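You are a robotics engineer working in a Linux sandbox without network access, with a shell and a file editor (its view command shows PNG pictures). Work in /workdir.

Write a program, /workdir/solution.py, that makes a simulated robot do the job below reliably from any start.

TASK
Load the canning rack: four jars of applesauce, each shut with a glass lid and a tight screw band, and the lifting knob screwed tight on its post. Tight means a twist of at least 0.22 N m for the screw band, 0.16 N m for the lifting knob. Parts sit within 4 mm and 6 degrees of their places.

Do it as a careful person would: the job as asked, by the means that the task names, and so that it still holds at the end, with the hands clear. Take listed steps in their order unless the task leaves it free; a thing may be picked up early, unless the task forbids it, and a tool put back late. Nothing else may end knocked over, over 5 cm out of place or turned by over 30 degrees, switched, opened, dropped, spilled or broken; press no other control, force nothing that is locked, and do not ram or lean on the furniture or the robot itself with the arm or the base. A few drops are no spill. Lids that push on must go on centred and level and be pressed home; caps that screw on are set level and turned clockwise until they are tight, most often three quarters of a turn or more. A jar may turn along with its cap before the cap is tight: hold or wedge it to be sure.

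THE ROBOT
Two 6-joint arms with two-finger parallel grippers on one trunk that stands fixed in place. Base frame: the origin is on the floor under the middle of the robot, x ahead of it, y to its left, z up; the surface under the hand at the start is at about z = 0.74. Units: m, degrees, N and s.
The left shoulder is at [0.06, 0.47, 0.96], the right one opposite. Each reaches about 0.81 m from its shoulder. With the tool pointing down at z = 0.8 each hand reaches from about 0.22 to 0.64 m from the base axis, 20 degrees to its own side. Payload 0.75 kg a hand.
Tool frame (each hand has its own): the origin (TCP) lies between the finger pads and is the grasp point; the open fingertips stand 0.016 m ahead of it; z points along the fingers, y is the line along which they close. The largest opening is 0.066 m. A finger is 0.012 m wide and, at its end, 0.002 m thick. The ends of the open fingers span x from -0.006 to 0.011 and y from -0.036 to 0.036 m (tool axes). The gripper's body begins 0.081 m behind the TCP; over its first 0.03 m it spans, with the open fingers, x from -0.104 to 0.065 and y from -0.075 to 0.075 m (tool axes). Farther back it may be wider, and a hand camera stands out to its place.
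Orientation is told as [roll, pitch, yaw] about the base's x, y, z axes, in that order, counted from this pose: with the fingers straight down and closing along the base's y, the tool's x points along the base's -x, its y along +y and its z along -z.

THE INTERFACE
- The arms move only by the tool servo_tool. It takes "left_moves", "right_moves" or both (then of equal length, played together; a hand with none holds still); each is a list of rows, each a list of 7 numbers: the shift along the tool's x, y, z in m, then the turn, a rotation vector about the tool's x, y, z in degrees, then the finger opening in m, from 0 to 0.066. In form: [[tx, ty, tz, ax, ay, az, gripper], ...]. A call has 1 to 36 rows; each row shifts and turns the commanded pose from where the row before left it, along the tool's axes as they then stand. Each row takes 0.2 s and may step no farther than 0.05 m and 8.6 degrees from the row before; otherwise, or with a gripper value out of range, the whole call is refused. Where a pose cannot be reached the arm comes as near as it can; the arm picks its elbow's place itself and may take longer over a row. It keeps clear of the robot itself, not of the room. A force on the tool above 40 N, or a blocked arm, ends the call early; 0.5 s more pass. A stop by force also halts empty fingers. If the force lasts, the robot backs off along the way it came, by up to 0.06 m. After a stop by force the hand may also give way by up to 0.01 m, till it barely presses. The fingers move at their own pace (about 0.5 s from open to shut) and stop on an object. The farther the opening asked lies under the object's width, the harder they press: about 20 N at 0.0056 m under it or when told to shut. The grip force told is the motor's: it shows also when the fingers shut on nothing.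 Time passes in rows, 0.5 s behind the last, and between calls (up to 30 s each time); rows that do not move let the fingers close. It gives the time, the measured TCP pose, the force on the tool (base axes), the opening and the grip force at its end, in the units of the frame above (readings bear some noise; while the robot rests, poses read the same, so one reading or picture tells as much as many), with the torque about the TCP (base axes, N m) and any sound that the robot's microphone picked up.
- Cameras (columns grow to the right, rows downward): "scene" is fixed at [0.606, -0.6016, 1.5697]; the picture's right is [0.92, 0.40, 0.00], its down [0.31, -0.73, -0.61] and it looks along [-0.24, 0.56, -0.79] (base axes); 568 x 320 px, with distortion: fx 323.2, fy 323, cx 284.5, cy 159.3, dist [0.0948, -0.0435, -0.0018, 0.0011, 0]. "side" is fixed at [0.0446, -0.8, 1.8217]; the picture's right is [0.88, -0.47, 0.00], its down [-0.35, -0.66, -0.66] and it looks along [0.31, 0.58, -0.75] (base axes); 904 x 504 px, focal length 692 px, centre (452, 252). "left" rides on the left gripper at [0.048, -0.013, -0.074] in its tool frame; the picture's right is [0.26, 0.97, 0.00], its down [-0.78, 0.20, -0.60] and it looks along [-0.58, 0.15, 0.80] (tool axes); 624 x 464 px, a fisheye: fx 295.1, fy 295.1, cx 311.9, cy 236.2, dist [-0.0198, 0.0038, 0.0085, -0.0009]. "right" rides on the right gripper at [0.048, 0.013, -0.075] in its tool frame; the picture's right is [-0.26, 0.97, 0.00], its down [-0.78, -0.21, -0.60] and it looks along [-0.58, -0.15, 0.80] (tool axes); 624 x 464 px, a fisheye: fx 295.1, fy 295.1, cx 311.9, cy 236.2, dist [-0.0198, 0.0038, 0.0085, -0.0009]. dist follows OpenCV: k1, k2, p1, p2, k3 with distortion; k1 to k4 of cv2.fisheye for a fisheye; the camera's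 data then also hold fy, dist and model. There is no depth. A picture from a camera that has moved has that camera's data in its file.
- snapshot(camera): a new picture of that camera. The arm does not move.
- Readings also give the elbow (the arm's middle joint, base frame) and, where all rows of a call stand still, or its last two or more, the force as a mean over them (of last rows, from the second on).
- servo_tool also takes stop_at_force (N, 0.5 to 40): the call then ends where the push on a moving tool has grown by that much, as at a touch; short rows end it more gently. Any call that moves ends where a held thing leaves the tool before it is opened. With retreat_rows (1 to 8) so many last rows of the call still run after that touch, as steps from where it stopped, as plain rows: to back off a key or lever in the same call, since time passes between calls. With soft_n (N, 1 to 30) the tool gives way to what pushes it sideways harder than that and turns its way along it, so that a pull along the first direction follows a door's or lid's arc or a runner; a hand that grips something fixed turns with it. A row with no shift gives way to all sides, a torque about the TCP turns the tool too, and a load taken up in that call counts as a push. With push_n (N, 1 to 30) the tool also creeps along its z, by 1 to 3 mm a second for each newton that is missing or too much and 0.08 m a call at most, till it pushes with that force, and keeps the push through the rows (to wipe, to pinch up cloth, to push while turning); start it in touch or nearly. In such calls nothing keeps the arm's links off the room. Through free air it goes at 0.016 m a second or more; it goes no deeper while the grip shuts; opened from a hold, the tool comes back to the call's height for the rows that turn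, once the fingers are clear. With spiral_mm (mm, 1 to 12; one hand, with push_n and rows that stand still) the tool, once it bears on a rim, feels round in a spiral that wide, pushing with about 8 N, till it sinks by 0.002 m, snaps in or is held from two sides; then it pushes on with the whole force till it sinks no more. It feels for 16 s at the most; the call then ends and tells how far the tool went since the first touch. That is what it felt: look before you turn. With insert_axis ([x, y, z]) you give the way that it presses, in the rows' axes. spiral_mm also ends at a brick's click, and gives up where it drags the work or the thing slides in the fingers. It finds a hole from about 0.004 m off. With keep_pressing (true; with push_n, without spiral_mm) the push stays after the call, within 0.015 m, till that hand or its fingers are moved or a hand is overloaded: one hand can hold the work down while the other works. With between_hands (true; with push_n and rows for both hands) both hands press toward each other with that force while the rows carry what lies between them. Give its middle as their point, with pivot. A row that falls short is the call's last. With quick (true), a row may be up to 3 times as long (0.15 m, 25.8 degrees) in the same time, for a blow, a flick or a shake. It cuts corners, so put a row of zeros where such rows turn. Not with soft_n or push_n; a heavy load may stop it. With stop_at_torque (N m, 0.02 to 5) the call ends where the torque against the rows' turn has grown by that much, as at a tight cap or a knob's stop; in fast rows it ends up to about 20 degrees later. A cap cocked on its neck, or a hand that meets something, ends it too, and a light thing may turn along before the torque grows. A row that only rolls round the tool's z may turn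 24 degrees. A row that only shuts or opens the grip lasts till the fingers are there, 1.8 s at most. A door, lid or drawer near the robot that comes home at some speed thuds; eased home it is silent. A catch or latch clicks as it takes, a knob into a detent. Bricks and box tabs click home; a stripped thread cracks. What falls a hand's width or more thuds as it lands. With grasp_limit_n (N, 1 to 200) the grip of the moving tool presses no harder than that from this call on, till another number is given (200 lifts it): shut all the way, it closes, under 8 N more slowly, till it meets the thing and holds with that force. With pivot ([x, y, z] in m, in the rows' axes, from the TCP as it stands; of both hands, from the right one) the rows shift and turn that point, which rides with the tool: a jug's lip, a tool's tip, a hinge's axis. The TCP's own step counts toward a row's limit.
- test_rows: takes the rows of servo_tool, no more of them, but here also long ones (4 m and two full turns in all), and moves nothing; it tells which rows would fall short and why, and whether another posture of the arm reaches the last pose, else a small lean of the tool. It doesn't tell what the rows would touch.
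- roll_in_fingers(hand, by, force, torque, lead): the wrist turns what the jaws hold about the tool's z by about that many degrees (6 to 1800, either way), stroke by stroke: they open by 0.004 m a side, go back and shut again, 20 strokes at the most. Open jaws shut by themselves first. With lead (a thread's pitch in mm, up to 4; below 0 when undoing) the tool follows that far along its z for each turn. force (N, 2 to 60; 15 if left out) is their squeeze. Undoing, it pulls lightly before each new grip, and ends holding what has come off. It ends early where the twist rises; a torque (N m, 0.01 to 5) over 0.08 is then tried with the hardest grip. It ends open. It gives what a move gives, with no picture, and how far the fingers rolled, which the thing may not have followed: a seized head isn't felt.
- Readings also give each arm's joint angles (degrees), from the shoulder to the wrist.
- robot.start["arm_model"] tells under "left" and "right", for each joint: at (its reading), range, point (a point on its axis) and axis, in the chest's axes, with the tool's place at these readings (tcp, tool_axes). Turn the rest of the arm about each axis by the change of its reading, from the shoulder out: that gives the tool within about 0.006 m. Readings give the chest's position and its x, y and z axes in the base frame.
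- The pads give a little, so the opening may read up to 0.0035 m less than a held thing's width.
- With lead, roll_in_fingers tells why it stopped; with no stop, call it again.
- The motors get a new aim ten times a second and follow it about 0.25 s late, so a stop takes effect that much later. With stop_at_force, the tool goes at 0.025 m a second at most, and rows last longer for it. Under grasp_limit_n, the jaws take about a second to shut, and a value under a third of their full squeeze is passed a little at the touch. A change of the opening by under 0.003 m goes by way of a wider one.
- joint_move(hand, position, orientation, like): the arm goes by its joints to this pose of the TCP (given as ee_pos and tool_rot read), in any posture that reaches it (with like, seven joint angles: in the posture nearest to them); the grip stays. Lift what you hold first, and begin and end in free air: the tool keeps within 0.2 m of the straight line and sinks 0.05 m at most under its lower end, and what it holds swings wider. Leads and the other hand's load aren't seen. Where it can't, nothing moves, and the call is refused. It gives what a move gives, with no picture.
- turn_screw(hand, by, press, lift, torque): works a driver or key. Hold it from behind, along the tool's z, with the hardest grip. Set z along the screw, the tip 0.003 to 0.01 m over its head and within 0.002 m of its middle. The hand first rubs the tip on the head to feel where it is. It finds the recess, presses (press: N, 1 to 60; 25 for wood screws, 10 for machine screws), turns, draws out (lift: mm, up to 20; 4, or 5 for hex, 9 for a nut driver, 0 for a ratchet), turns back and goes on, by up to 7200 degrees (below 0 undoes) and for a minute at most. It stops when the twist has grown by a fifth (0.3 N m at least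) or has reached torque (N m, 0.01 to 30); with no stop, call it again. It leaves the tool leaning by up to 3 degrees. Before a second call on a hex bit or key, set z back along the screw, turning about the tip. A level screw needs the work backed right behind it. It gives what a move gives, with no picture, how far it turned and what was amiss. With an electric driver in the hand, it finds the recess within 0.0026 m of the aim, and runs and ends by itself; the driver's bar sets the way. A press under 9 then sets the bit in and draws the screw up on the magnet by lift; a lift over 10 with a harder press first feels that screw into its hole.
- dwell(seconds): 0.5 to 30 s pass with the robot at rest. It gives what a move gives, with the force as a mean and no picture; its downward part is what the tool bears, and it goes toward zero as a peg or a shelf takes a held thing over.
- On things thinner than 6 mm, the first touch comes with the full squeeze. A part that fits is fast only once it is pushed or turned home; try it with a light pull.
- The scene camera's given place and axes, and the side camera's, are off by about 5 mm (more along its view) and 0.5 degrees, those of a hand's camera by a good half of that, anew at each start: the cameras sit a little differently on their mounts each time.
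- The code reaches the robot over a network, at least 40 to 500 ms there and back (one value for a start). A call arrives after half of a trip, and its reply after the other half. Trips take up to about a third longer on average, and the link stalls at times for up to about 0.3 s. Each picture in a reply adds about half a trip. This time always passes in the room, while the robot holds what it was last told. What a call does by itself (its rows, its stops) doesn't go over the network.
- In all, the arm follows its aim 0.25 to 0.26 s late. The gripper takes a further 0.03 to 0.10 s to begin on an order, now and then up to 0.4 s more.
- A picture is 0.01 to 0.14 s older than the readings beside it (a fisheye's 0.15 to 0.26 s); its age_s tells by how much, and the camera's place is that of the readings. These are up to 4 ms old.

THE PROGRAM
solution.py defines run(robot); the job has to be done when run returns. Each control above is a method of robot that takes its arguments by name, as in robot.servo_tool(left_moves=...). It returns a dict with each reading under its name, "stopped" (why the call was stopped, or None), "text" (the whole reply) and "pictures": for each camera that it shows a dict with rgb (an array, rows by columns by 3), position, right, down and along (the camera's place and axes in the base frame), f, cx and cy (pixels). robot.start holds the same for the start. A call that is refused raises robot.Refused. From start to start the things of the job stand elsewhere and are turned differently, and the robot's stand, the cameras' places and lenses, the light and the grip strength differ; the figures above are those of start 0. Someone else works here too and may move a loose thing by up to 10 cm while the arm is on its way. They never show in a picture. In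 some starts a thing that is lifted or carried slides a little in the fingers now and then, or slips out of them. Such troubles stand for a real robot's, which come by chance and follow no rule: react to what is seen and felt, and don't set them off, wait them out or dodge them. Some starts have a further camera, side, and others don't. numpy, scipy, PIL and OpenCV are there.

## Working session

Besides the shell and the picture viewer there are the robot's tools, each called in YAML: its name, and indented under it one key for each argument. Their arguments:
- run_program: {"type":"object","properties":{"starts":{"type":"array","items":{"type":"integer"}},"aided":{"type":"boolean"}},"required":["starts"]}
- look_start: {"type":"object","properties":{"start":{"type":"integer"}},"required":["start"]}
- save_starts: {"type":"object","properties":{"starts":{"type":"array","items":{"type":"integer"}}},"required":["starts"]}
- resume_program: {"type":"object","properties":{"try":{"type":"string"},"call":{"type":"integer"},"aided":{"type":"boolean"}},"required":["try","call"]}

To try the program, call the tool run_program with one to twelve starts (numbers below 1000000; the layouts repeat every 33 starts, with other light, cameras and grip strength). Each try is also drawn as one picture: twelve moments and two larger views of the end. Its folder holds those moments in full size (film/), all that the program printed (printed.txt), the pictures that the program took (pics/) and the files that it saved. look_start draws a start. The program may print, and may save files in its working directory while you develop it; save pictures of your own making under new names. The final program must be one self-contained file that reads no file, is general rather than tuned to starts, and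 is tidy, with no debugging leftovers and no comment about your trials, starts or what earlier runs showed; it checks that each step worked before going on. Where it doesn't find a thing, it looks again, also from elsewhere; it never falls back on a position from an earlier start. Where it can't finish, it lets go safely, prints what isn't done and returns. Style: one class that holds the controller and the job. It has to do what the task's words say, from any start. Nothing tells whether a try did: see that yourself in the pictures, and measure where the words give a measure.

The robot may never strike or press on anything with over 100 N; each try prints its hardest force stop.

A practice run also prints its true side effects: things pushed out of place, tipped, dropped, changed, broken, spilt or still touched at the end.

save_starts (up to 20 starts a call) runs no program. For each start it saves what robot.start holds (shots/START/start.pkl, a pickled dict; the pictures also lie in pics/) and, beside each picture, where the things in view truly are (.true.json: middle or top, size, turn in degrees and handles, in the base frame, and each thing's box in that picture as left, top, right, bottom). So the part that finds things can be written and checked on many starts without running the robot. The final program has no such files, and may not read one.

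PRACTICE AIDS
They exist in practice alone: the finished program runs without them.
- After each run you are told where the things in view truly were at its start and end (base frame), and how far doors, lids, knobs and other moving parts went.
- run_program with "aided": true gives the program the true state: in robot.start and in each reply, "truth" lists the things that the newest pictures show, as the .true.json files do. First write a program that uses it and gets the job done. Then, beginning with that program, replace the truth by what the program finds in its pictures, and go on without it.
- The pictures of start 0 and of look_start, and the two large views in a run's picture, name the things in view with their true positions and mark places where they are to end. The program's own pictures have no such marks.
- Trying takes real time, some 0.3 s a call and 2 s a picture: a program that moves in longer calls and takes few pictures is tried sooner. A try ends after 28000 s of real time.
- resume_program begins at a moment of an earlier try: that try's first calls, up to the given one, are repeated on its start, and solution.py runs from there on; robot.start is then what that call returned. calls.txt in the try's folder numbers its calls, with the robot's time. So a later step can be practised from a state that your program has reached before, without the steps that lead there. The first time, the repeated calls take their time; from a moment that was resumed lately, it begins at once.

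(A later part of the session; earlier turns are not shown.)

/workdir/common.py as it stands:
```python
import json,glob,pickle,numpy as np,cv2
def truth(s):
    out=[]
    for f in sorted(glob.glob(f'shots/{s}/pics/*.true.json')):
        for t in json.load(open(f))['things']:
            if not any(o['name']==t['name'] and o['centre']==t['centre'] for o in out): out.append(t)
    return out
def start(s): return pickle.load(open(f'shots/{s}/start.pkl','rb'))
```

```bash
cd /workdir && sed -n 401,760p src/c_job.py
```

```text
    def lose(self, thing):
        """Forget a thing that is not where it was. It has to be searched for, unless it was only glimpsed."""
        self.mapped &= not is_sure(thing)
        self.forget(thing)

    def knows(self, thing):
        return any(thing is other for other in self.things)

    def known(self, *kinds):
        return [thing for thing in self.things if thing.kind in kinds and is_sure(thing)]

    def is_new(self, found, view):
        """Whether a sighting that fits no known thing is believed.

        Nothing is seen through a jar, and only its sauce, seen from the side, tells a capped jar from a loose cap.
        """
        sight = top_of(found) - view.eye
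        passes = [view.eye + sight * (TABLE + z - view.eye[2]) / sight[2] for z in (0.05, 0.075)]
        return (all(distance_to_line(jar.at, *passes) > 0.025 for jar in self.known(*JARS))
                and (found.kind in LOOSE or lean_of(-sight) > 28))

    def look(self, hand):
        view = self.view_of(self.snapshot(hand))
        self.note(view)
        return view

    def look_at(self, hand, point, axes, offset):
        """Look with the point at this place in the tool frame, or from as much higher as is clear."""
        for extra in range(0, 60, 3):
            posed = tipped(hand, point, axes, extra)
            position = point - posed @ offset
            while not self.is_clear(hand, position, posed):
                position = position + Z * 0.006
            if inverse(hand, position, posed)[2] > 30:
                break
        self.travel(hand, position, posed)
        return self.look(hand)

    def inspect(self, hand, thing, axes, offset):
        """Measure a thing from close by. If it is not seen from other sides either, it is forgotten."""
        kind = thing.kind
        for lean in GLANCES:
            view = self.look_at(hand, top_of(thing), axes @ turn(lean), offset + Z * 0.0015 * length(lean))
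            if not self.knows(thing):
                break
            if thing.view is view and thing.kind != kind:
                raise RuntimeError(f"the {kind} has turned out to be a {thing.kind} one")
            if thing.view is view:
                return
        self.lose(thing)
        raise RuntimeError(f"the {kind} is not where it was")

    def gauge(self, hand, lid):
        """Measure how high and how level a lid lies."""
        self.use(hand)
        self.set_jaws(hand, OPEN)
        axes = pointing(bearing(hand, lid.at))
        views = [self.look_at(hand, top_of(lid), axes @ turn(lean), AHEAD) for lean in GAUGE_LEANS]
        fit = trace_lid(views, lid)
        if not fit and self.knows(lid):
            views += [self.look_at(hand, top_of(lid), axes @ turn(lean), AHEAD) for lean in GLANCES[1:] * 0.7]
            fit = trace_lid(views, lid)
        if not fit or not self.knows(lid):
            self.lose(lid)
            raise RuntimeError("the lid is not where it was")
        lid.at, lid.axes, lid.gauged = fit.at, fit.axes, True

    def check_rack(self, view):
        """See that the rack has stayed near its place, and measure it unless a held jar hides most of it."""
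        held = self.arms[view.hand].held
        fit = trace([self.less_jars(view)], RACK_SHAPE, self.rack.at, self.rack.axes, (0.004, 0.004, 0.0007), 0.1, 4,
                    reaches=(14, 9, 5, 3, 3))
        if fit.score > 0.47 and fit.seen > 0.2 and not (held and held.kind in JARS):
            self.shift_rack(fit.at, fit.axes)
        if fit.score < 0.3 and fit.seen > 0.4 or self.misses_rack(view):
            self.mapped = False
            raise RuntimeError("the rack is not where it was")

    def shift_rack(self, at, axes):
        """Give the rack a new pose, and with it all that it bears."""
        at, axes = np.append(at[:2], TABLE), about(Z, np.degrees(np.arctan2(axes[1, 0], axes[0, 0])))
        for thing in filter(self.in_rack, self.things):
            thing.at = at + axes @ self.rack.axes.T @ (thing.at - self.rack.at)
        self.rack.at, self.rack.axes = at, axes

    def inspect_rack(self, hand):
        self.use(hand)
        axes = pointing(bearing(hand, self.rack.at))
        self.check_rack(self.look_at(hand, self.rack.at, axes, np.array([0, 0, 0.16])))

    def survey(self):
        """Look over the whole table with both hands, each time from slightly different places."""
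        shots = []
        for hand in sorted(SIDE, key=lambda hand: SIDE[hand] * self.pose(hand)[0][1]):
            self.use(hand)
            for *position, tilt, outward in VIEWPOINTS:
                position = np.multiply(position, [1, SIDE[hand], 1])
                position[:2] += self.calibrated * self.chance.uniform(-0.03, 0.03, 2)
                self.travel(hand, position, pointing(bearing(hand, position) + SIDE[hand] * outward, tilt))
                shots.append(self.snapshot(hand))
        if not self.calibrated:
            self.learn_arms(shots)
        views = [self.view_of(shot) for shot in shots]
        fit = find_rack(views)
        if fit.score < 0.45:
            raise RuntimeError("the rack is not found")
        self.rack = self.rack or Record(kind="rack", at=fit.at, axes=fit.axes)
        quarters = round(turn_of(fit.axes.T @ self.rack.axes)[2] / 90)
        self.shift_rack(fit.at, fit.axes @ about(Z, 90 * quarters))
        for view in views:
            self.note(view)
        self.things = [thing for thing in self.things if self.in_rack(thing) or any(thing.view is view for view in views)]
        self.extent, self.mapped = table_outline(self.ground | self.footprints(0.005)), True
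        self.ground &= self.extent
        for view, thing in product(views, self.things):
            hide(view, envelope(thing, 0.004))
        self.obstacles = find_obstacles(views, self.ground, self.footprints(0.02))

    def search(self, kinds):
        """Look closely at the patches of the table that something unknown covers, till one of these kinds is seen."""
        unknown = self.extent & discs([(*shoulder(hand)[:2], 0.74) for hand in SIDE]) & (abs(CELLS[..., 1]) < 0.45)
        unknown &= ~(self.ground | self.footprints(0.015) | discs(self.obstacles))
        for _ in range(8):
            cover = ring_mean(np.float32(unknown), 0, 0.024) * self.chance.uniform(0.8, 1, unknown.shape)
            if self.loose(kinds) or cover.max() < 0.3:
                return
            point = CELLS.reshape(-1, 3)[cover.argmax()]
            hand = nearer_hand(point)
            self.use(hand)
            self.look_at(hand, point, pointing(bearing(hand, point) + self.chance.uniform(-40, 40)), AHEAD + Z * 0.04)
            unknown &= ~discs([(*point[:2], 0.06)])

    def learn_arms(self, shots):
        """Learn from the first pictures how each camera sees the table, where it sits, and its arm's errors."""
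        for hand, arm in self.arms.items():
            own = [shot for shot in shots if shot.hand == hand]
            arm.table = table_colour([shot.rgb for shot in own])
            fits = [trace([self.close_view(shot)], finger_outlines(shot.opening), np.zeros(3), np.eye(3),
                          (0.01, 0.01, 0.006), 0.005, reaches=(16, 10, 6, 4, 3, 3)) for shot in own]
            arm.camera.eye = arm.camera.eye - np.median([fit.at for fit in fits], 0)
        for slack in (0.02, 0.008):
            sightings = [found for shot in shots for found in detect(self.view_of(shot), slack, LOOSE)]
            if len(sightings) < 10:
                raise RuntimeError("too little is seen on the table")
            for hand, error in calibrate(sightings).items():
                self.arms[hand].error = error
        self.calibrated = True

    # Planning

    def in_rack(self, thing):
        return length((thing.at - self.rack.at)[:2]) < RACK_RADIUS

    def footprints(self, margin):
        circles = [(*thing.at[:2], PARTS[thing.kind].radius + margin) for thing in self.things]
        return discs([(*self.rack.at[:2], RACK_RADIUS + margin), *circles])

    def table_room(self):
        """A map of how far each cell lies from the table's edges and from all that is not to be moved."""
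        free = cv2.morphologyEx(np.uint8(self.ground | self.footprints(0.006)), cv2.MORPH_CLOSE, np.ones((7, 7)))
        return cv2.distanceTransform(np.uint8(free & ~discs(self.obstacles)), cv2.DIST_L2, 5) * CELL

    def spots(self, thing, movable=()):
        """Places on the table where a thing could stand, and a cost for how cramped each one is."""
        cells = CELLS[::5, ::5].reshape(-1, 3)
        room = np.minimum(on_map(self.table_room(), cells), self.gap(cells[:, None], [thing, *movable]))
        room -= PARTS[thing.kind].radius
        return cells[room > 0.008], 200 * np.clip(0.022 - room[room > 0.008], 0, 1)

    def stance_costs(self, hand, kind, at, axes, without, bold=False):
        """The cost of each stance for holding a part here; infinite where it is out of reach or not clear.

        A bold stance may use up the margins that are otherwise kept.
        """
        position, tool = grip_pose(kind, at, axes, bearing(hand, at) + YAWS, TILTS)
        low, high = inverse(hand, position, tool), inverse(hand, position + Z * 0.03, tool)
        usable = reachable(low, bold) & reachable(high, bold) & (bold | (TILTS <= 50))
        costs = np.full(YAWS.shape, np.inf)
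        if usable.any():
            points = hand_points(jaws_for(kind))
            body, points = points[:, 2] < -0.03, placed(points, position[usable], tool[usable])
            floor = TABLE + 0.004 * (1 - on_map(self.ground, points))
            sunk = np.clip(floor - points[..., 2], 0, 1).max(1)
            gap = np.minimum(self.gap(points, without), points[:, body, 2].min(1) - TABLE)
            cost = TILTS[usable] / 12 + (YAWS[usable] / 50) ** 2 + np.clip((45 - high[usable, 2]) / 10, 0, 9) ** 2
            cost += np.clip((0.014 - gap) / 0.005, 0, 9) ** 2 + sunk * 700
            costs[usable] = np.where(gap > LEAST_GAP[bold], cost, np.inf)
        return costs

    def plan(self, thing, goals, upright=False, bold=False):
        """The cheapest way for one hand to take a thing to one of these goals with an unchanged tilt, if any."""
        best = None
        for hand in SIDE:
            taking = self.stance_costs(hand, thing.kind, thing.at, thing.axes, [thing], bold)
            taking += self.chance.uniform(0, 0.3 + self.unease, taking.shape)
            taking[upright & (TILTS > 0)] = np.inf
            for goal in goals if np.isfinite(taking).any() else ():
                without = [thing, goal.base] if goal.base.kind in JARS or thing.kind == "knob" else [thing]
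                putting = self.stance_costs(hand, thing.kind, place_of(goal), np.eye(3), without, bold)
                costs = taking.min(1) + putting.min(1) + goal.cost
                row = costs.argmin()
                if costs[row] < (best.cost if best else np.inf):
                    best = Record(thing=thing, goal=goal, hand=hand, cost=costs[row], bold=bold, tilt=TILTS[row, 0],
                                  take=YAWS[row, taking[row].argmin()], put=YAWS[row, putting[row].argmin()])
        return best

    def relay(self, thing, goals, upright, bold):
        """A plan that takes a thing to a place on the table from which it can reach one of these goals, if any."""
        if not any(np.isfinite(self.stance_costs(hand, thing.kind, thing.at, thing.axes, [thing], bold)).any()
                   for hand in SIDE):
            return None
        cells, costs = self.spots(thing)
        reach = length((cells - shoulder(nearer_hand(place_of(goals[0]))))[:, :2])
        costs = costs + 10 * length(cells - thing.at) + 100 * np.clip(reach - UPRIGHT_REACH, 0, 1)
        for cell in cells[np.argsort(costs)][::3]:
            plan = self.plan(thing, [on_table(cell)], False, bold)
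            pose, (thing.at, thing.axes) = (thing.at, thing.axes), (cell, np.eye(3))
            onward = plan and self.plan(thing, goals[:3], upright)
            thing.at, thing.axes = pose
            if onward:
                return plan
        return None

    def plan_for_any(self, things, goals, upright=False):
        """The cheapest plan for any of these things; failing that, a way by another place, or else a bold plan."""
        for bold in (False, True):
            plans = [plan for plan in (self.plan(thing, goals, upright, bold) for thing in things) if plan]
            if plans:
                return min(plans, key=lambda plan: plan.cost)
            for thing in things if goals else ():
                plan = self.relay(thing, goals, upright, bold)
                if plan:
                    return plan
        self.mapped = False
        raise RuntimeError(f"no hand can take a {things[0].kind} to its place")

    def can_screw_at(self, at, without):
        """Whether the right hand can turn a band on a jar here, and the left hand can come to hold the jar."""
        position, tool = grip_pose("shut", at, np.eye(3), np.arange(0, 360, 15), np.zeros(24))
        return (length((at - shoulder("right"))[:2]) < UPRIGHT_REACH + 0.008 and length(at - shoulder("left")) < 0.77
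                and length((at - self.rack.at)[:2]) > RACK_RADIUS
                and self.gap(placed(hand_points(OPEN), position, tool), without).min() > 0.005)

    def rack_goal(self):
        """The nearest place for the rack at which a hand can reach its post from straight above."""
        reach = length((self.rack.at - shoulder(nearer_hand(self.rack.at)))[:2])
        if reach < UPRIGHT_REACH + 0.008:
            return self.rack.at
        goals = np.vstack([ring(UPRIGHT_REACH - 0.005, TABLE, shoulder(hand), count=360) for hand in SIDE])
        ways = self.rack.at + np.linspace(0.2, 1, 9)[:, None, None] * (goals - self.rack.at)
        lack = np.clip(RACK_RADIUS + 0.005 - on_map(self.table_room(), ways).min(0), 0, 1)
        return goals[np.argmin(length(goals - self.rack.at) + 20 * lack)]

    # Handling

    def approach(self, hand, thing, kind, yaw=0, tilt=0, bold=False):
        """Bring the open hand just above a thing; returns the pose in which to hold it as this kind of part."""
        self.use(hand)
        self.set_jaws(hand, jaws_for(kind))
        yaw = yaw + bearing(hand, thing.at)
        if not thing.gauged:
            self.inspect(hand, thing, thing.axes @ pointing(yaw, tilt), AHEAD)
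        part = PARTS[kind]
        above = Z * (part.height - part.hold + part.depth + 0.006)
        position, axes = grip_pose(kind, thing.at, thing.axes, yaw, tilt)
        self.travel(hand, position + above + Z * 0.012, axes)
        for _ in range(3):
            self.settle(hand, position + above, axes, 0.001)
            self.look(hand)
            if not self.knows(thing):
                raise RuntimeError(f"the {kind} has been moved")
            aimed, (position, axes) = position, grip_pose(kind, thing.at, thing.axes, yaw, tilt)
            if length((position - aimed)[:2]) < 0.0015:
                break
        if self.gap(placed(hand_points(jaws_for(kind)), position, axes), [thing]) < LEAST_GAP[bold] - 0.004:
            raise RuntimeError(f"something stands in the way beside the {kind}")
        return position, axes

    def take_hold(self, hand, kind, position, axes):
        if self.reach_down(hand, position, axes) > 0.0045:
            raise RuntimeError(f"the fingers do not get down beside the {kind}")
        self.grip(hand, kind)

    def take_along(self, hand, thing):
        """Count a thing as part of the hand."""
        position, axes = self.pose(hand)
        self.forget(thing)
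        self.arms[hand].held = Record(kind=thing.kind, at=(thing.at - position) @ axes * [1, 0, 1],
                                      axes=axes.T @ thing.axes, seen=False, refuges=0)

    def let_go(self, hand):
        """Open the hand and draw it up; returns the thing that it held, as it then stands."""
        arm, (position, axes) = self.arms[hand], self.pose(hand)
        held, arm.held = arm.held, None
        self.set_jaws(hand, jaws_for(held.kind) if held else OPEN)
        self.move(hand, position + Z * 0.035, within_reach(hand, position + Z * 0.035, axes), 0.01)
        if held:
            return Record(kind=held.kind, at=position + axes @ held.at, axes=np.eye(3), range=0.2, sightings=2,
                          view=None, gauged=False)

    def holding(self, hand, place, axes):
        """The tool pose near these axes in which the held part stands level, with its foot at a place."""
        held = self.arms[hand].held
        level = leaning(axes @ held.axes[:, 2]).T @ axes
        posed = within_reach(hand, place + Z * 0.012 - level @ held.at, level)
        return place - posed @ held.at, posed

    def sight_goal(self, hand, goal, axes):
        """Measure a goal and the held part in one picture."""
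        part, base = PARTS[self.arms[hand].held.kind], goal.base
        if base.kind in JARS:
            return self.inspect(hand, base, axes, BESIDE)
        view = self.look_at(hand, place_of(goal) + Z * goal.sink, axes, BESIDE + Z * part.hold / 2)
        if base is self.rack:
            return self.check_rack(view)
        covered = 1 - shade_round(view, "bare", ring(part.radius, TABLE, base.at))
        if self.gap(base.at[None]) < part.radius or not self.mapped and covered.sum() > 8:
            self.ground &= ~discs([(*base.at[:2], 0.02)])
            raise RuntimeError("the place is taken")

    def put_down(self, hand, goal, yaw, tilt):
        """Lower the held part into its goal, and try again close by while it does not sink in."""
        held, base = self.arms[hand].held, goal.base
        axes = pointing(yaw + bearing(hand, place_of(goal)), tilt)
        for tries, aside in enumerate(SEARCH, 1):
            self.sight_goal(hand, goal, axes)
            askew = not held.seen or lean_of(axes @ held.axes[:, 2]) > 20
            if not self.holds(hand, held.kind) or askew and (base.kind != "table" or tries > 1):
                raise RuntimeError(f"the {held.kind} has slipped in the fingers")
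            above, posed = self.holding(hand, place_of(goal) + aside + Z * (goal.sink + 0.004), axes)
            below = above - Z * (goal.sink + 0.005)
            if held.kind == "lid" and base.kind in JARS:
                # Fingers that reach past the rim would grip the jar too.
                tips = placed(hand_points(self.width(hand)), below, posed)[:, 2].min()
                below[2] += max(0, base.at[2] + JAR_RIM - 0.001 - tips)
            self.travel(hand, above + Z * 0.012, posed)
            self.settle(hand, above, posed, 0.003 if base.kind == "table" else 0.0008)
            sunk = self.lower(hand, below, posed) < goal.slack
            if sunk and (held.kind != "knob" or base is not self.rack or self.catches(hand)):
                return
            self.move(hand, above + Z * 0.004, posed)
        raise RuntimeError(f"the {held.kind} does not go into its place")

    def carry_out(self, plan):
        """Pick a thing up, put it down at its goal and see that it is there."""
        hand, thing, base = plan.hand, plan.thing, plan.goal.base
        if thing.kind == "lid" and not thing.gauged:
            return self.gauge(hand, thing)
        if base is self.rack:
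            self.inspect_rack(hand)
        pose = self.approach(hand, thing, thing.kind, plan.take, plan.tilt, plan.bold)
        thing.gauged = False
        self.take_hold(hand, thing.kind, *pose)
        self.take_along(hand, thing)
        self.put_down(hand, plan.goal, plan.put, plan.tilt)
        axes, thing = self.pose(hand)[1], self.let_go(hand)
        if base.kind in JARS:
            thing, base.kind = base, "lidded" if thing.kind == "lid" else "banded"
        elif base is self.rack and thing.kind == "knob":
```

```bash
cd /workdir && sed -n 761,1080p src/c_job.py; cat dev.py
```

```text
            self.knob_on = True
            return
        else:
            self.things.append(thing)
        self.inspect(hand, thing, axes, AHEAD)

    def set_aside(self, thing, wanted):
        """Move a thing to a free place outside the wanted ones, away from the rack's way and the right hand's work."""
        cells, costs = self.spots(thing)
        in_way = distance_to_line(cells, self.rack.at, self.rack_goal()) < RACK_RADIUS + 0.045
        in_work = (length((cells - shoulder("right"))[:, :2]) < UPRIGHT_REACH + 0.07) & (cells[:, 1] > -0.2)
        costs = costs + 10 * length(cells - thing.at) + 5 * in_way + 2 * in_work + 100 * wanted(cells)
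        order = np.argsort(costs)[:120:2]
        self.carry_out(self.plan_for_any([thing], [on_table(cells[i], costs[i]) for i in order if costs[i] < 100]))

    # Screwing

    def rewind(self, hand, kind, position):
        """Let go of a cap, turn the wrist back and take hold again."""
        self.set_jaws(hand, jaws_for(kind))
        self.roll(hand, -WRIST_RANGE - self.joints(hand)[5])
        self.take_hold(hand, kind, position, self.upright(hand))

    def catches(self, hand):
        """Give the held knob a part of a turn; tells whether it then withstands a light pull."""
        self.roll(hand, 120, 16)
        position, axes = self.pose(hand)
        self.move(hand, position + Z * 0.014, axes, 0.004)
        if self.pose(hand)[0][2] > position[2] + 0.008 and self.push(hand) > -5:
            self.roll(hand, -120)
            return False
        self.move(hand, position, axes, 0.004)
        return True

    def tighten(self, hand, kind, position, step, strokes):
        """Turn a cap clockwise, stroke by stroke, until it resists with plenty of twist or all the fingers give."""
        enough, plenty = TWISTS[kind]
        for _ in range(strokes):
            felt = peak = 0
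            while self.joints(hand)[5] < WRIST_RANGE - 5 and self.holds(hand, kind):
                if felt < 0.1:
                    self.roll(hand, WRIST_RANGE - self.joints(hand)[5], step, stop_at_torque=0.13)
                self.roll(hand, 3 if felt < 0.25 else 1.5)
                felt = self.reading[hand + "_wrist_torque"][2]
                if felt > plenty or peak > max(enough, felt):
                    return
                peak = max(peak, felt)
            self.rewind(hand, kind, position)
        raise RuntimeError("the thread does not get tight")

    def side_pose(self, foot, jar):
        """The lowest clear pose in which the left hand can hold a jar from the side, above where it stands."""
        for height, yaw in product(np.arange(0.08, 0.24, 0.01), (0, -10, 10, -20, 20, -30)):
            position, axes = foot + Z * height, pointing(bearing("left", foot) + yaw, 90)
            way = position - np.outer(np.linspace(0, STANDOFF, 7), axes[:, 2])
            points = placed(hand_points(OPEN), way, axes)
            if (points[..., 2].min() > TABLE + 0.025 and self.gap(points, [jar]).min() > 0.015
                    and inverse("left", way[-1], axes, -1)[4] > -100):
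                break
        return position, axes

    def screw_band(self, jar):
        """Start a band on the table, then lift the jar by it and tighten it against the left hand."""
        position, axes = self.approach("right", jar, "shut")
        foot = np.append(position[:2], TABLE)
        self.rewind_above("right", "shut", foot + Z * BAND_HOLD, axes)
        self.roll("right", 2 * WRIST_RANGE, 20)
        self.rewind("right", "shut", np.append(self.pose("right")[0][:2], TABLE + BAND_HOLD))
        self.roll("right", 40, 20)
        hold, side = self.side_pose(foot, jar)
        low = self.pose("right")[0]
        hoist = self.hoist = Record(low=low, top=low + Z * (hold[2] - SIDE_HOLD - TABLE), hold=hold, side=side,
                                    standby=hold - STANDOFF * side[:, 2], regrips=0)
        self.swing("left", *level_pose("left"), -1)
        self.travel("left", *aloft(hoist.standby, side))
        self.travel("left", hoist.standby, side)
        self.move("right", hoist.top, self.upright("right"), 0.012)
        self.hold_from_side(foot + self.pose("right")[0] - low, side)
        hoist.top = self.pose("right")[0] + Z * (TABLE + BAND_HOLD - low[2])
        self.tighten("right", "shut", hoist.top, 5, 4)
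        jar.kind, jar.at[2] = "shut", TABLE
        self.end_hoist()
        self.inspect("right", jar, pointing(bearing("right", jar.at)), AHEAD)

    def end_hoist(self):
        """Set the hanging jar back on the table, and take both hands away from it."""
        hoist = self.hoist
        if self.arms["left"].opening == 0:
            hoist.regrips += 1
            if self.width("left") > 0.04 and not self.holds("right", "shut", 0.0015) and hoist.regrips < 4:
                self.rewind("right", "shut", hoist.top)
            self.set_jaws("left", OPEN)
        if length(self.pose("left")[0] - hoist.hold) < STANDOFF - 0.01:
            self.move("left", hoist.standby, hoist.side)
        if self.holds("right", "shut", 0.008):
            self.lower("right", hoist.low - Z * 0.002, self.upright("right"))
        self.hoist = None
        self.let_go("right")
        self.roll("right", -self.joints("right")[5])
        self.park("left")

    def rewind_above(self, hand, kind, position, axes):
        """Turn the open hand back to the start of its range, go down and take hold of a cap."""
        self.roll(hand, -WRIST_RANGE - self.joints(hand)[5])
        self.take_hold(hand, kind, position, axes @ about(Z, -WRIST_RANGE - self.posture(hand, position, axes)[5]))

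    def hold_from_side(self, at, side):
        """Find the jar that hangs in the right hand, and grip its body with the left one."""
        fit = trace([self.view_of(self.snapshot("left"))], [SHUT_JAR], at, np.eye(3),
                    (0.004, 0.004, 0.002), 2, pivot=0.07, reaches=(20, 12, 8, 5, 3))
        if fit.score < 0.3:
            raise RuntimeError("the jar has not come up with its band")
        hold = fit.at + SIDE_HOLD * fit.axes[:, 2]
        self.settle("left", hold - 0.05 * side[:, 2], side, 0.0012, -0.012 * side[:, 2])
        self.move("left", hold, side, 0.008)
        if length(self.pose("left")[0] - hold) > 0.008:
            raise RuntimeError("the left hand does not get round the jar")
        self.grip("left", "jar", 0.008)

    def screw_knob(self, hand):
        self.inspect_rack(hand)
        self.set_jaws(hand, jaws_for("knob"))
        position, axes = grip_pose("knob", self.rack.at + Z * 0.108, np.eye(3), bearing(hand, self.rack.at), 0)
        self.travel(hand, position + Z * 0.04, axes)
        self.settle(hand, position + Z * 0.028, axes, 0.0007)
        self.knob_on = False
        self.rewind_above(hand, "knob", position, axes)
        self.knob_on = True
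        self.tighten(hand, "knob", position, 16, 12)
        self.knob_tight = True
        self.let_go(hand)
        self.roll(hand, -self.joints(hand)[5])

    # The job

    def shut_next_jar(self, jars):
        """Take the jar that is furthest along one step further."""
        stage = max(JARS.index(jar.kind) for jar in jars)
        jars = [jar for jar in jars if jar.kind == JARS[stage]]
        ready = [jar for jar in jars if self.can_screw_at(jar.at, [jar])]
        if not ready:
            self.bring_to_work(min(jars, key=lambda jar: length(jar.at - shoulder("right"))))
        elif ready[0].kind == "banded":
            self.screw_band(ready[0])
        else:
            kind, sink, slack = ("lid", 0.0055, 0.003) if ready[0].kind == "jar" else ("band", 0.013, 0.008)
            self.carry_out(self.plan_for_any(self.needed(kind), [seat(ready[0], Z * LID_SEAT, sink, slack)]))

    def bring_to_work(self, jar):
        """Bring a jar to where its band can be screwed on, or clear such a place."""
        others = [thing for thing in self.things if thing is not jar and not self.in_rack(thing)]
        for movable in [[], *([other] for other in others), others]:
            cells, costs = self.spots(jar, movable)
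            reach = length((cells - shoulder("right"))[:, :2])
            costs = costs + 20 * length(cells - shoulder("left")) + 40 * np.clip(reach - 0.53, 0, 1)
            order = [i for i in np.argsort(costs) if reach[i] < UPRIGHT_REACH and costs[i] < 19][:30]
            goals = [on_table(cells[i], costs[i]) for i in order if self.can_screw_at(cells[i], [jar, *movable])]
            if goals and not movable:
                return self.carry_out(self.plan_for_any([jar], goals))
            if goals:
                at = goals[0].base.at
                blocker = min(movable, key=lambda thing: length(thing.at - at))
                return self.set_aside(blocker, lambda cells: length(cells - at) < 0.11)
        raise RuntimeError("there is no room to work")

    def empty_wells(self):
        """The empty wells as goals; those far from the arms are to be filled first."""
        wells = [seat(self.rack, well + Z * PLATE, WELL_RIM - PLATE + 0.003, 0.009) for well in WELLS]
        for well in wells:
            well.cost = -150 * length(place_of(well) - shoulder(nearer_hand(place_of(well))))
        return [well for well in wells if all(length(jar.at - place_of(well)) > 0.02 for jar in self.known(*JARS))]

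    def drag_rack(self, goal):
        """Clear the rack's way, then pull it by its post to where the knob can be screwed on."""
        for thing in self.things:
            way = RACK_RADIUS + PARTS[thing.kind].radius + 0.008
            if not self.in_rack(thing) and distance_to_line(thing.at, self.rack.at, goal) < way:
                return self.set_aside(thing, lambda cells: distance_to_line(cells, self.rack.at, goal) < way + 0.012)
        hand = nearer_hand(goal)
        self.inspect_rack(hand)
        self.set_jaws(hand, 0.04)
        post = self.rack.at + Z * 0.106
        axes = within_reach(hand, post + Z * 0.04, pointing(bearing(hand, post)))
        self.travel(hand, post + Z * 0.045, axes)
        self.settle(hand, post + Z * 0.035, axes, 0.002)
        self.lower(hand, post, axes)
        self.set_jaws(hand, 0)
        if not 0.004 < self.width(hand) < 0.02:
            raise RuntimeError("the hand has missed the post")
        start = self.pose(hand)[0]
        self.move(hand, post + goal - self.rack.at, axes, 0.008)
        self.shift_rack(self.rack.at + self.pose(hand)[0] - start, self.rack.axes)
        self.set_jaws(hand, 0.04)
        self.move(hand, self.pose(hand)[0] + Z * 0.04, axes)
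        self.inspect_rack(hand)

    def loose(self, kinds):
        """The things of these kinds outside the rack: the sure ones, or else those that were only glimpsed."""
        things = [thing for thing in self.things if thing.kind in kinds and not self.in_rack(thing)]
        return list(filter(is_sure, things)) or things

    def needed(self, *kinds):
        """The loose things of these kinds. If a search finds none, the whole table has to be looked over again."""
        if not self.loose(kinds):
            self.search(kinds)
        if not self.loose(kinds):
            self.mapped = False
            raise RuntimeError(f"no {kinds[0]} is in sight")
        return self.loose(kinds)

    def loaded(self):
        return [jar for jar in self.known("shut", "banded") if self.rack and self.in_rack(jar)]

    def step(self):
        """Do the next thing that the job needs."""
        if not self.mapped:
            return self.survey()
        loose = self.needed(*JARS) if len(self.loaded()) < 4 else []
        shut = [jar for jar in loose if jar.kind == "shut"]
        unshut = [jar for jar in loose if jar.kind != "shut"]
        plans = [plan for plan in (self.plan(jar, self.empty_wells()) for jar in shut) if plan]
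        in_work = [jar for jar in shut if self.can_screw_at(jar.at, [jar])]
        goal = self.rack_goal()
        if plans:
            self.carry_out(min(plans, key=lambda plan: plan.cost))
        elif unshut and in_work:
            self.set_aside(in_work[0], lambda cells: length((cells - shoulder("right"))[:, :2]) < UPRIGHT_REACH + 0.05)
        elif unshut:
            self.shut_next_jar(unshut)
        elif goal is not self.rack.at:
            self.drag_rack(goal)
        elif shut:
            self.carry_out(self.plan_for_any(shut, self.empty_wells()))
        elif not self.knob_on:
            self.carry_out(self.plan_for_any(self.needed("knob"), [seat(self.rack, Z * 0.111, 0.006, 0.006)], True))
        else:
            self.screw_knob(nearer_hand(self.rack.at))

    def recover(self):
        """Set down what the hands still hold, and draw them back."""
        self.reading = self.robot.dwell(seconds=0.5)
        if self.hoist:
            self.end_hoist()
        for hand, arm in self.arms.items():
            if arm.held and self.width(hand) < 0.02:
                arm.held, self.mapped = None, False
            if arm.held:
                self.set_down(hand)
            elif self.joints(hand)[4] < 0:
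                self.park(hand)
            elif not arm.parked:
                self.let_go(hand)
                self.roll(hand, -self.joints(hand)[5])

    def set_down(self, hand):
        """Take a held part, however it sits in the fingers, to a free place, and feel the way down till it stands."""
        held, (position, axes) = self.arms[hand].held, self.pose(hand)
        held.refuges += 1
        place = np.append((position + axes @ held.at)[:2], TABLE)
        if held.refuges < 5:
            goal, axes = self.refuge(hand)
            self.sight_goal(hand, goal, axes)
            place = place_of(goal)
            self.travel(hand, *self.holding(hand, place + Z * 0.04, axes))
        position, axes = self.holding(hand, place, axes)
        for height in np.arange(self.pose(hand)[0][2], position[2] - 0.012, -0.004):
            self.move(hand, np.append(position[:2], height), axes)
            if self.pose(hand)[0][2] - height > 0.009 or self.push(hand) > 9:
                break
        thing = self.let_go(hand)
        thing.at = place
        self.things.append(thing)

    def refuge(self, hand):
        """A free place nearby for the held part, and the tool's axes with which it stands there."""
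        held = self.arms[hand].held
        row = np.argmin(abs(TILTS[:, 0] - np.degrees(np.arcsin(-held.axes[0, 2]))))
        cells, costs = self.spots(held)
        costs = costs + 20 * length(cells - self.pose(hand)[0]) + self.chance.uniform(0, 1 + self.unease, len(costs))
        for limit, cell in product((6, np.inf), cells[np.argsort(costs)]):
            stances = self.stance_costs(hand, held.kind, cell, np.eye(3), [], limit > 6)[row]
            if stances.min() < limit:
                return on_table(cell), pointing(bearing(hand, cell) + YAWS[row, stances.argmin()], TILTS[row, 0])
        raise RuntimeError(f"there is no room to set the {held.kind} down")

    def missing(self):
        """What is not done, in words."""
        count = 4 - len(self.loaded())
        return [f"{count} jars are not shut and loaded"] * (count > 0) + ["the knob is not tight"] * (not self.knob_tight)

    def run(self):
        failures, troubled = [], False
        for _ in range(150):
            try:
                if troubled:
                    self.recover()
                    troubled = False
                if self.missing() and len(failures) <= MAX_FAILURES:
                    self.step()
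                    self.unease *= 0.7
                    continue
                for hand in SIDE:
                    self.park(hand)
                break
            except (RuntimeError, ValueError, IndexError, self.robot.Refused) as trouble:
                failures.append(trouble)
                troubled, self.unease = True, self.unease + 1
        if self.missing():
            print("Not done:", "; ".join(self.missing()), *(f"({trouble})" for trouble in failures[-1:]))


def run(robot):
    CanningJob(robot).run()


# ---- development wrapper (not part of the final program)
import pickle, traceback, time as _time
np.set_printoptions(precision=4, suppress=True, linewidth=220)
_NM = {'jar': 'preserving jar', 'lidded': 'preserving jar', 'banded': 'preserving jar', 'shut': 'preserving jar', 'lid': 'glass lid', 'band': 'screw band', 'knob': 'lifting knob', 'rack': 'canning rack'}

EXPERIMENT = None; MAX_FAILURES = 6


def run(robot):
    log = []; out = open('ev.txt', 'w'); st = Record(n=0, truth=[], depth=0, pics=0, t=0, troubles=0)
    def say(*a): print('%4d %5.0f' % (st.n, st.t), ' ' * st.depth, *a, file=out, flush=True)
    class Proxy:
        start = robot.start; Refused = robot.Refused
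        def __getattr__(s, name):
            def f(**k):
                try: r = getattr(robot, name)(**k)
                except robot.Refused as e: say('REFUSED', name, str(e)[:200]); raise
                st.n += 1; st.t = r.get('time', st.t)
                if r.get('truth'): st.truth = r['truth']
                if name != 'snapshot':
                    if r.get('stopped'): say('STOP', r['stopped'][:110])
                    for l in r['text'].split('\n'):
                        if 'out of reach' in l or 'sound' in l.lower() or 'fell short' in l: say('TEXT', l[:170])
                    log.append(dict(kind=name, n=st.n, args=k, r={a: b for a, b in r.items() if a not in ('pictures', 'truth')}))
                return r
            return f
    job = CanningJob(Proxy())
    def tr(kind, at, axes):
        h = POST_TOP if kind == 'rack' else .068 if kind in JARS else PARTS[kind].height
        c = at + axes[:, 2] * h / 2; T = [t for t in st.truth if t['name'] == _NM[kind]]
        if not T: return ''
        t = min(T, key=lambda t: length(t['centre'] - c)); return 'err%s tilt%s' % (np.round((c - t['centre']) * 1000, 1), t['tilt'])
    def fmt(a):
        if isinstance(a, Record):
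            if hasattr(a, 'thing'): return 'PLAN %s %s->%s %s t%d y%d/%d c%.1f' % (a.hand, fmt(a.thing), a.goal.base.kind, place_of(a.goal).round(3), a.tilt, a.take, a.put, a.cost) + ' BOLD' * a.bold
            if hasattr(a, 'kind'): return '%s%s' % (a.kind, a.at.round(3))
            return '.'
        if isinstance(a, np.ndarray): return str(a.round(4)) if a.size < 4 else '.'
        return str(a) if isinstance(a, (str, int, float)) else '.'
    def wrapm(name, after=None, before=True):
        f = getattr(job, name)
        def g(*a, **k):
            if before: say(name, *map(fmt, a)); st.depth += 1
            try:
                r = f(*a, **k)
                if after: after(r, *a)
                return r
            except Exception as e:
                if name in ('step', 'recover'): say('TROUBLE', e if isinstance(e, RuntimeError) else traceback.format_exc()); st.troubles += 1
                raise
            finally:
                if before: st.depth -= 1
        setattr(job, name, g)
    for n in ('carry_out', 'screw_band', 'screw_knob', 'drag_rack', 'recover', 'set_aside', 'end_hoist', 'set_down', 'lose', 'search'): wrapm(n)
    wrapm('step', before=False)
    def a_survey(r):
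        say('errors', *[(h, a.error.round(1)) for h, a in job.arms.items()]); say('obstacles', len(job.obstacles), 'rack', job.rack.at)
        say(*['%s%s#%d' % (t.kind, t.at.round(3), t.sightings) for t in job.things])
        pickle.dump((job.ground, job.obstacles, [(t.kind, t.at) for t in job.things], job.rack), open('map%d.pkl' % st.n, 'wb'))
    wrapm('survey', a_survey)
    def a_snap(shot, hand):
        arm = job.arms[hand]; st.pics += 1; shot.n = st.n
        log.append(dict(kind='snap', n=st.n, hand=hand, q=shot.q, opening=shot.opening, truth=st.truth, held=arm.held and dict(vars(arm.held)),
                        things=[(t.kind, t.at.copy(), t.axes) for t in job.things], rack=job.rack and (job.rack.at, job.rack.axes), other=job.pose('right' if hand == 'left' else 'left')))
        cv2.imwrite('s%04d.png' % st.n, shot.rgb)
    wrapm('snapshot', a_snap, False)
    def dump(*a): pickle.dump(dict(log=log, arms={h: dict(error=a.error, camera=a.camera, table=getattr(a, 'table', None)) for h, a in job.arms.items()}), open('log.pkl', 'wb'))
    wrapm('recover', dump, False); wrapm('screw_band', dump, False)
    def a_look(view, hand):
        held = job.arms[hand].held
        if held: say('inhand', held.kind, held.seen, (held.at * 1000).round(1), 'lean%.1f' % lean_of((view.tool[1] @ held.axes)[:, 2]), tr(held.kind, view.tool[0] + view.tool[1] @ held.at, view.tool[1] @ held.axes))
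    wrapm('look', a_look, False)
    wrapm('inspect', lambda r, h, t, *a: say('seen', fmt(t), tr(t.kind, t.at, t.axes)), False)
    wrapm('check_rack', lambda r, v: say('rack', job.rack.at, '%.1f' % turn_of(job.rack.axes)[2], tr('rack', job.rack.at, job.rack.axes)), False)
    wrapm('gauge', lambda r, h, t: say('gauged', fmt(t), 'lean%.1f' % lean_of(t.axes[:, 2]), tr('lid', t.at, t.axes)), False)
    wrapm('catches', lambda r, h: say('catches', r, [(e['r'][h + '_ee_pos'][2], e['r'][h + '_contact_force'][2]) for e in log[-3:]]), False)
    def a_side(r, at, side):
        T = [t for t in st.truth if t['name'] == _NM['jar']]; t = min(T, key=lambda t: length(t['centre'] - at)) if T else None
        say('side', (job.pose('left')[0]).round(4), 'jar', t and t['centre'], 'F', job.reading['left_contact_force'], job.reading['right_contact_force'])
    wrapm('hold_from_side', a_side, False)
    def a_settle(r, h, p, *a): say('settle', h[0], ((job.pose(h)[0] - p) * 1000).round(1))
    wrapm('settle', a_settle, False)
    wrapm('lower', lambda r, h, p, *a: say('lower', h[0], ((job.pose(h)[0] - p) * 1000).round(1), 'F', job.reading[h + '_contact_force']), False)
    wrapm('reach_down', lambda r, h, p, *a: say('down', h[0], ((job.pose(h)[0] - p) * 1000).round(1), 'F', job.reading[h + '_contact_force']), False)
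    wrapm('set_jaws', lambda r, h, o, *a: o or say('grip', h[0], job.width(h), job.reading[h + '_finger_force']), False)
    wrapm('roll', lambda r, h, a, *b: a > 0 and say('roll', h[0], int(a), 'q6 %d' % job.joints(h)[5], 'T', job.reading[h + '_wrist_torque'][2], 'z%.4f' % job.pose(h)[0][2], 'F', job.reading[h + '_contact_force'], job.width(h), r), False)
    try:
        EXPERIMENT(job, say) if EXPERIMENT else job.run()
        say('END', job.missing())
        print('END', job.missing(), 'calls', st.n, 'troubles', st.troubles)
    except Exception:
        say(traceback.format_exc()); print(traceback.format_exc()[-600:])
    finally:
        dump()
```

```bash
cd /workdir; cat rp.py; cat ed.py; cat osim.py; ls runs | tail -15
```

```text
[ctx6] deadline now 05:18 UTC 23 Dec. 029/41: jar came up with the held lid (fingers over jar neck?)
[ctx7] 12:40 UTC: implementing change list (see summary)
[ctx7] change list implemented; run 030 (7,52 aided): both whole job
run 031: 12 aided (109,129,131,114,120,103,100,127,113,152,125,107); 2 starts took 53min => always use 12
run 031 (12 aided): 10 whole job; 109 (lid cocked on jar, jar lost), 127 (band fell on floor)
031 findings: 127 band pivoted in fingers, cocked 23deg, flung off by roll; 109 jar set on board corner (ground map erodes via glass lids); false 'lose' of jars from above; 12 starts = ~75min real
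import pickle,glob,sys,time
exec(''.join(open(f'src/{n}.py').read() for n in('a_geom','b_vision','c_job')))
from zoom import grid
np.set_printoptions(precision=4,suppress=True,linewidth=200)
NM={'jar':'preserving jar','lidded':'preserving jar','banded':'preserving jar','shut':'preserving jar','lid':'glass lid','band':'screw band','knob':'lifting knob','rack':'canning rack'}
def load(run):
    D=pickle.load(open(glob.glob(f'runs/{run}*/log.pkl')[0] if '_start' not in run else f'runs/{run}/log.pkl','rb'))
    job=CanningJob.__new__(CanningJob); job.arms={h:Record(held=None,**a) for h,a in D['arms'].items()}
    job.things=[]; job.obstacles=[]; job.rack=None; job.mapped=True; job.extent=np.ones(CELLS.shape[:2],bool); job.unease=0; job.ground=np.zeros(CELLS.shape[:2],bool); job.log=D['log']
    job.snaps=[Record(**e,dir=f'runs/{run}') for e in D['log'] if e['kind']=='snap']; return job
def shot(e): return Record(hand=e.hand,q=e.q,opening=e.opening,rgb=cv2.imdecode(e.png,1) if hasattr(e,'png') else cv2.imread('%s/s%04d.png'%(e.dir,e.n)))
def vw(job,e):
    job.arms[e.hand].held=e.held and Record(**e.held); return job.view_of(shot(e))
def at_n(job,n): return min(job.snaps,key=lambda e:abs(e.n-n))
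def draw(v,things=(),txt='',k=1):
    im=cv2.cvtColor(v.rgb,4).copy(); edge=cv2.morphologyEx(v.clear,cv2.MORPH_GRADIENT,np.ones((2,2)))>0; im[edge]=(255,80,0)
    for d in things:
        for o in PARTS[d.kind].shape:
            P=find_edges(v,o,d.at,d.axes,3)[0]
            for p in project(v,P): cv2.circle(im,(int(p[0]+.5),int(p[1]+.5)),1,(0,0,255),-1)
        p=project(v,d.at+Z*PARTS[d.kind].mark); cv2.putText(im,d.kind,(int(p[0]-12),int(p[1]+4)),0,.45,(255,255,255))
    im=cv2.resize(im,None,fx=k,fy=k,interpolation=cv2.INTER_AREA); cv2.putText(im,txt,(3,15),0,.5,(0,255,255)); return im
def show(run,ns,k=.75,cols=4):
    job=load(run); ims=[]
    for n in ns:
        e=at_n(job,n); v=vw(job,e); D=detect(v,0); h=job.arms[e.hand].held
        if h: D.append(Record(kind=h.kind,at=v.tool[0]+v.tool[1]@h.at,axes=v.tool[1]@h.axes)); 
        ims.append(draw(v,D,'%s %d %s'%(run[-9:],e.n,e.hand),k))
    return ims
if __name__=='__main__':
    ims=[]
    for a in sys.argv[1:]:
        r,ns=a.split(':'); ims+=show(r,[int(n) for n in ns.split(',')])
    grid(ims,min(4,len(ims)))
# tiny editing helper over the three source files
F=['src/a_geom.py','src/b_vision.py','src/c_job.py']; S=[open(f).read() for f in F]
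def rep(x,y):
    n=[s.count(x) for s in S]; assert sum(n)==1,(n,x[:80]); i=n.index(1); S[i]=S[i].replace(x,y); open(F[i],'w').write(S[i])
def between(a,b,y):
    n=[s.count(a) for s in S]; assert sum(n)==1,(n,a); i=n.index(1); p=S[i].index(a); q=S[i].index(b,p+1); S[i]=S[i][:p]+y+S[i][q:]; open(F[i],'w').write(S[i])
import sys,time,pickle
exec(''.join(open(f'src/{n}.py').read() for n in('a_geom','b_vision','c_job')))
from common import truth
from multiprocessing import Pool
K={'preserving jar':'jar','glass lid':'lid','screw band':'band','lifting knob':'knob'}
class Sim(CanningJob):
    def __init__(s,n):
        T=truth(n); s.log=[]; s.chance=np.random.default_rng(0); s.knob_on=s.knob_tight=False; s.mapped=True; s.unease=0; s.things=[]; s.leaf=1
        g=lambda nm:([t for t in T if t['name']==nm]+[None])[0]
        r=g('canning rack'); c=np.array(r['centre']); s.rack=Record(kind='rack',at=np.r_[c[:2],TABLE],axes=about(Z,r['yaw'])); s.c=c
        b=g('lid board') or dict(centre=c+[-.02,-.175,0],yaw=90); bc=np.array(b['centre'])
        for t in T:
            if t['name'] in K:
                k=K[t['name']]; l=(np.array(t['centre'])-bc)@about(Z,b['yaw']); d=about(Z,b['yaw'])@(X*np.sign(l[0]) if abs(l[0])-.035>abs(l[1])-.15 else Y*np.sign(l[1])); ax=about(np.cross(Z,d),t['tilt'])
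                s.things.append(Record(kind=k,at=np.array(t['centre'])-ax[:,2]*PARTS[k].height/2,axes=ax,sightings=5,range=.1,gauged=True))
        front=min(c[0]-.235,min(t.at[0] for t in s.things)-.042); left=max(c[1]+.29,max(t.at[1] for t in s.things)+.035)
        L=(CELLS-bc)@about(Z,b['yaw'])
        s.table=(CELLS[...,0]>front)&(CELLS[...,1]<left)&~((abs(L[...,0])<.035)&(abs(L[...,1])<.15))&~((CELLS[...,0]>c[0]+.2)&(abs(CELLS[...,1]-c[1]-.02)<.22))
        gh=g('gear head'); gh=np.array(gh['centre']) if gh else c+[-.08,-.42,0]; m=g('motor unit'); m=np.array(m['centre']) if m else gh+[.11,0,0]
        s.obstacles=[(*gh[:2],.028,.80),(*m[:2],.03,.87),(gh[0]-.043,gh[1]-.083,.03,.78)]
        s.obstacles+=[(x,y,.018,TABLE+min(.22,.015+1.5*(x-c[0]-.19))) for x in np.arange(c[0]+.2,c[0]+.34,.02) for y in np.arange(c[1]-.18,c[1]+.22,.02)]
        s.ground=np.zeros_like(s.table); s.extent=s.table; s.upd()
    def upd(s): s.ground=s.ground|(s.table&~s.footprints(.002))
    def survey(s): raise RuntimeError('survey')
    def carry_out(s,p):
        t,g=p.thing,p.goal; at=place_of(g); gs=[]
        for a,ax,y,wo in((t.at,t.axes,p.take,[t]),(at,np.eye(3),p.put,[t,g.base] if g.base.kind in JARS or t.kind=='knob' else [t])):
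            P=placed(hand_points(jaws_for(t.kind)),*grip_pose(t.kind,a,ax,bearing(p.hand,a)+y,p.tilt)); gs.append(s.gap(P,wo))
            Q=P[abs(P[:,1]-s.c[1]-.02)<.22]
            if len(Q): s.leaf=min(s.leaf,((s.c[0]+.2+.75*(Q[:,2]-TABLE)-Q[:,0])*.8).min())
        s.log.append('%s%s%s%d%s%s'%(t.kind,{'table':'>T','rack':'>R'}.get(g.base.kind,''),p.hand[0].upper(),p.tilt,'BOLD'*p.bold,'!%d'%(min(gs)*1000) if min(gs)<.006 else ''))
        if g.base.kind in JARS: s.forget(t); g.base.kind='lidded' if t.kind=='lid' else 'banded'
        else: t.at=at; t.axes=np.eye(3)
        if t.kind=='knob' and g.base is s.rack: s.knob_on=True
        s.upd()
    def screw_band(s,j):
        p,a=s.side_pose(j.at,j); j.kind='shut'; s.log.append('S(%.2f,%.2f,h%d)'%(*j.at[:2],(p[2]-TABLE)*100-2.8))
    def drag_rack(s,goal):
        for t in s.things:
            if not s.in_rack(t) and distance_to_line(t.at,s.rack.at,goal)<RACK_RADIUS+PARTS[t.kind].radius+.008: return CanningJob.drag_rack(s,goal)
        s.log.append('DRAG%.2f'%length(goal-s.rack.at)); s.shift_rack(goal,s.rack.axes); s.upd()
    def screw_knob(s,h): s.knob_tight=True
def one(n):
    s=Sim(n); t=time.time()
    try:
        for i in range(45):
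            if not s.missing(): break
            s.step()
        else: s.log.append('LOOP')
    except RuntimeError as e: s.log.append('FAIL '+str(e))
    return n,s.log,s.leaf,time.time()-t
if __name__=='__main__':
    V='-v' in sys.argv; N=[int(a) for a in sys.argv[1:] if a!='-v']
    for n,log,leaf,t in Pool(2).imap(one,N or range(33)):
        import re
        odd=[l for l in log if '!' in l or 'BOLD' in l or l.startswith(('FAIL','LOOP','DRAG')) or re.match('(lid|band|knob|shut)>T',l) or re.search('[LR](40|45|50)',l)]
        print(n,len(log),'leaf%.3f'%leaf,'%ds'%t,' '.join(log if V else odd[:14]),'h',max([int(l[l.index('h')+1:-1]) for l in log if l.startswith('S(')]+[0]))
029_start73
030_start52
030_start7
031_start100
031_start103
031_start107
031_start109
031_start113
031_start114
031_start120
031_start125
031_start127
031_start129
031_start131
031_start152
```

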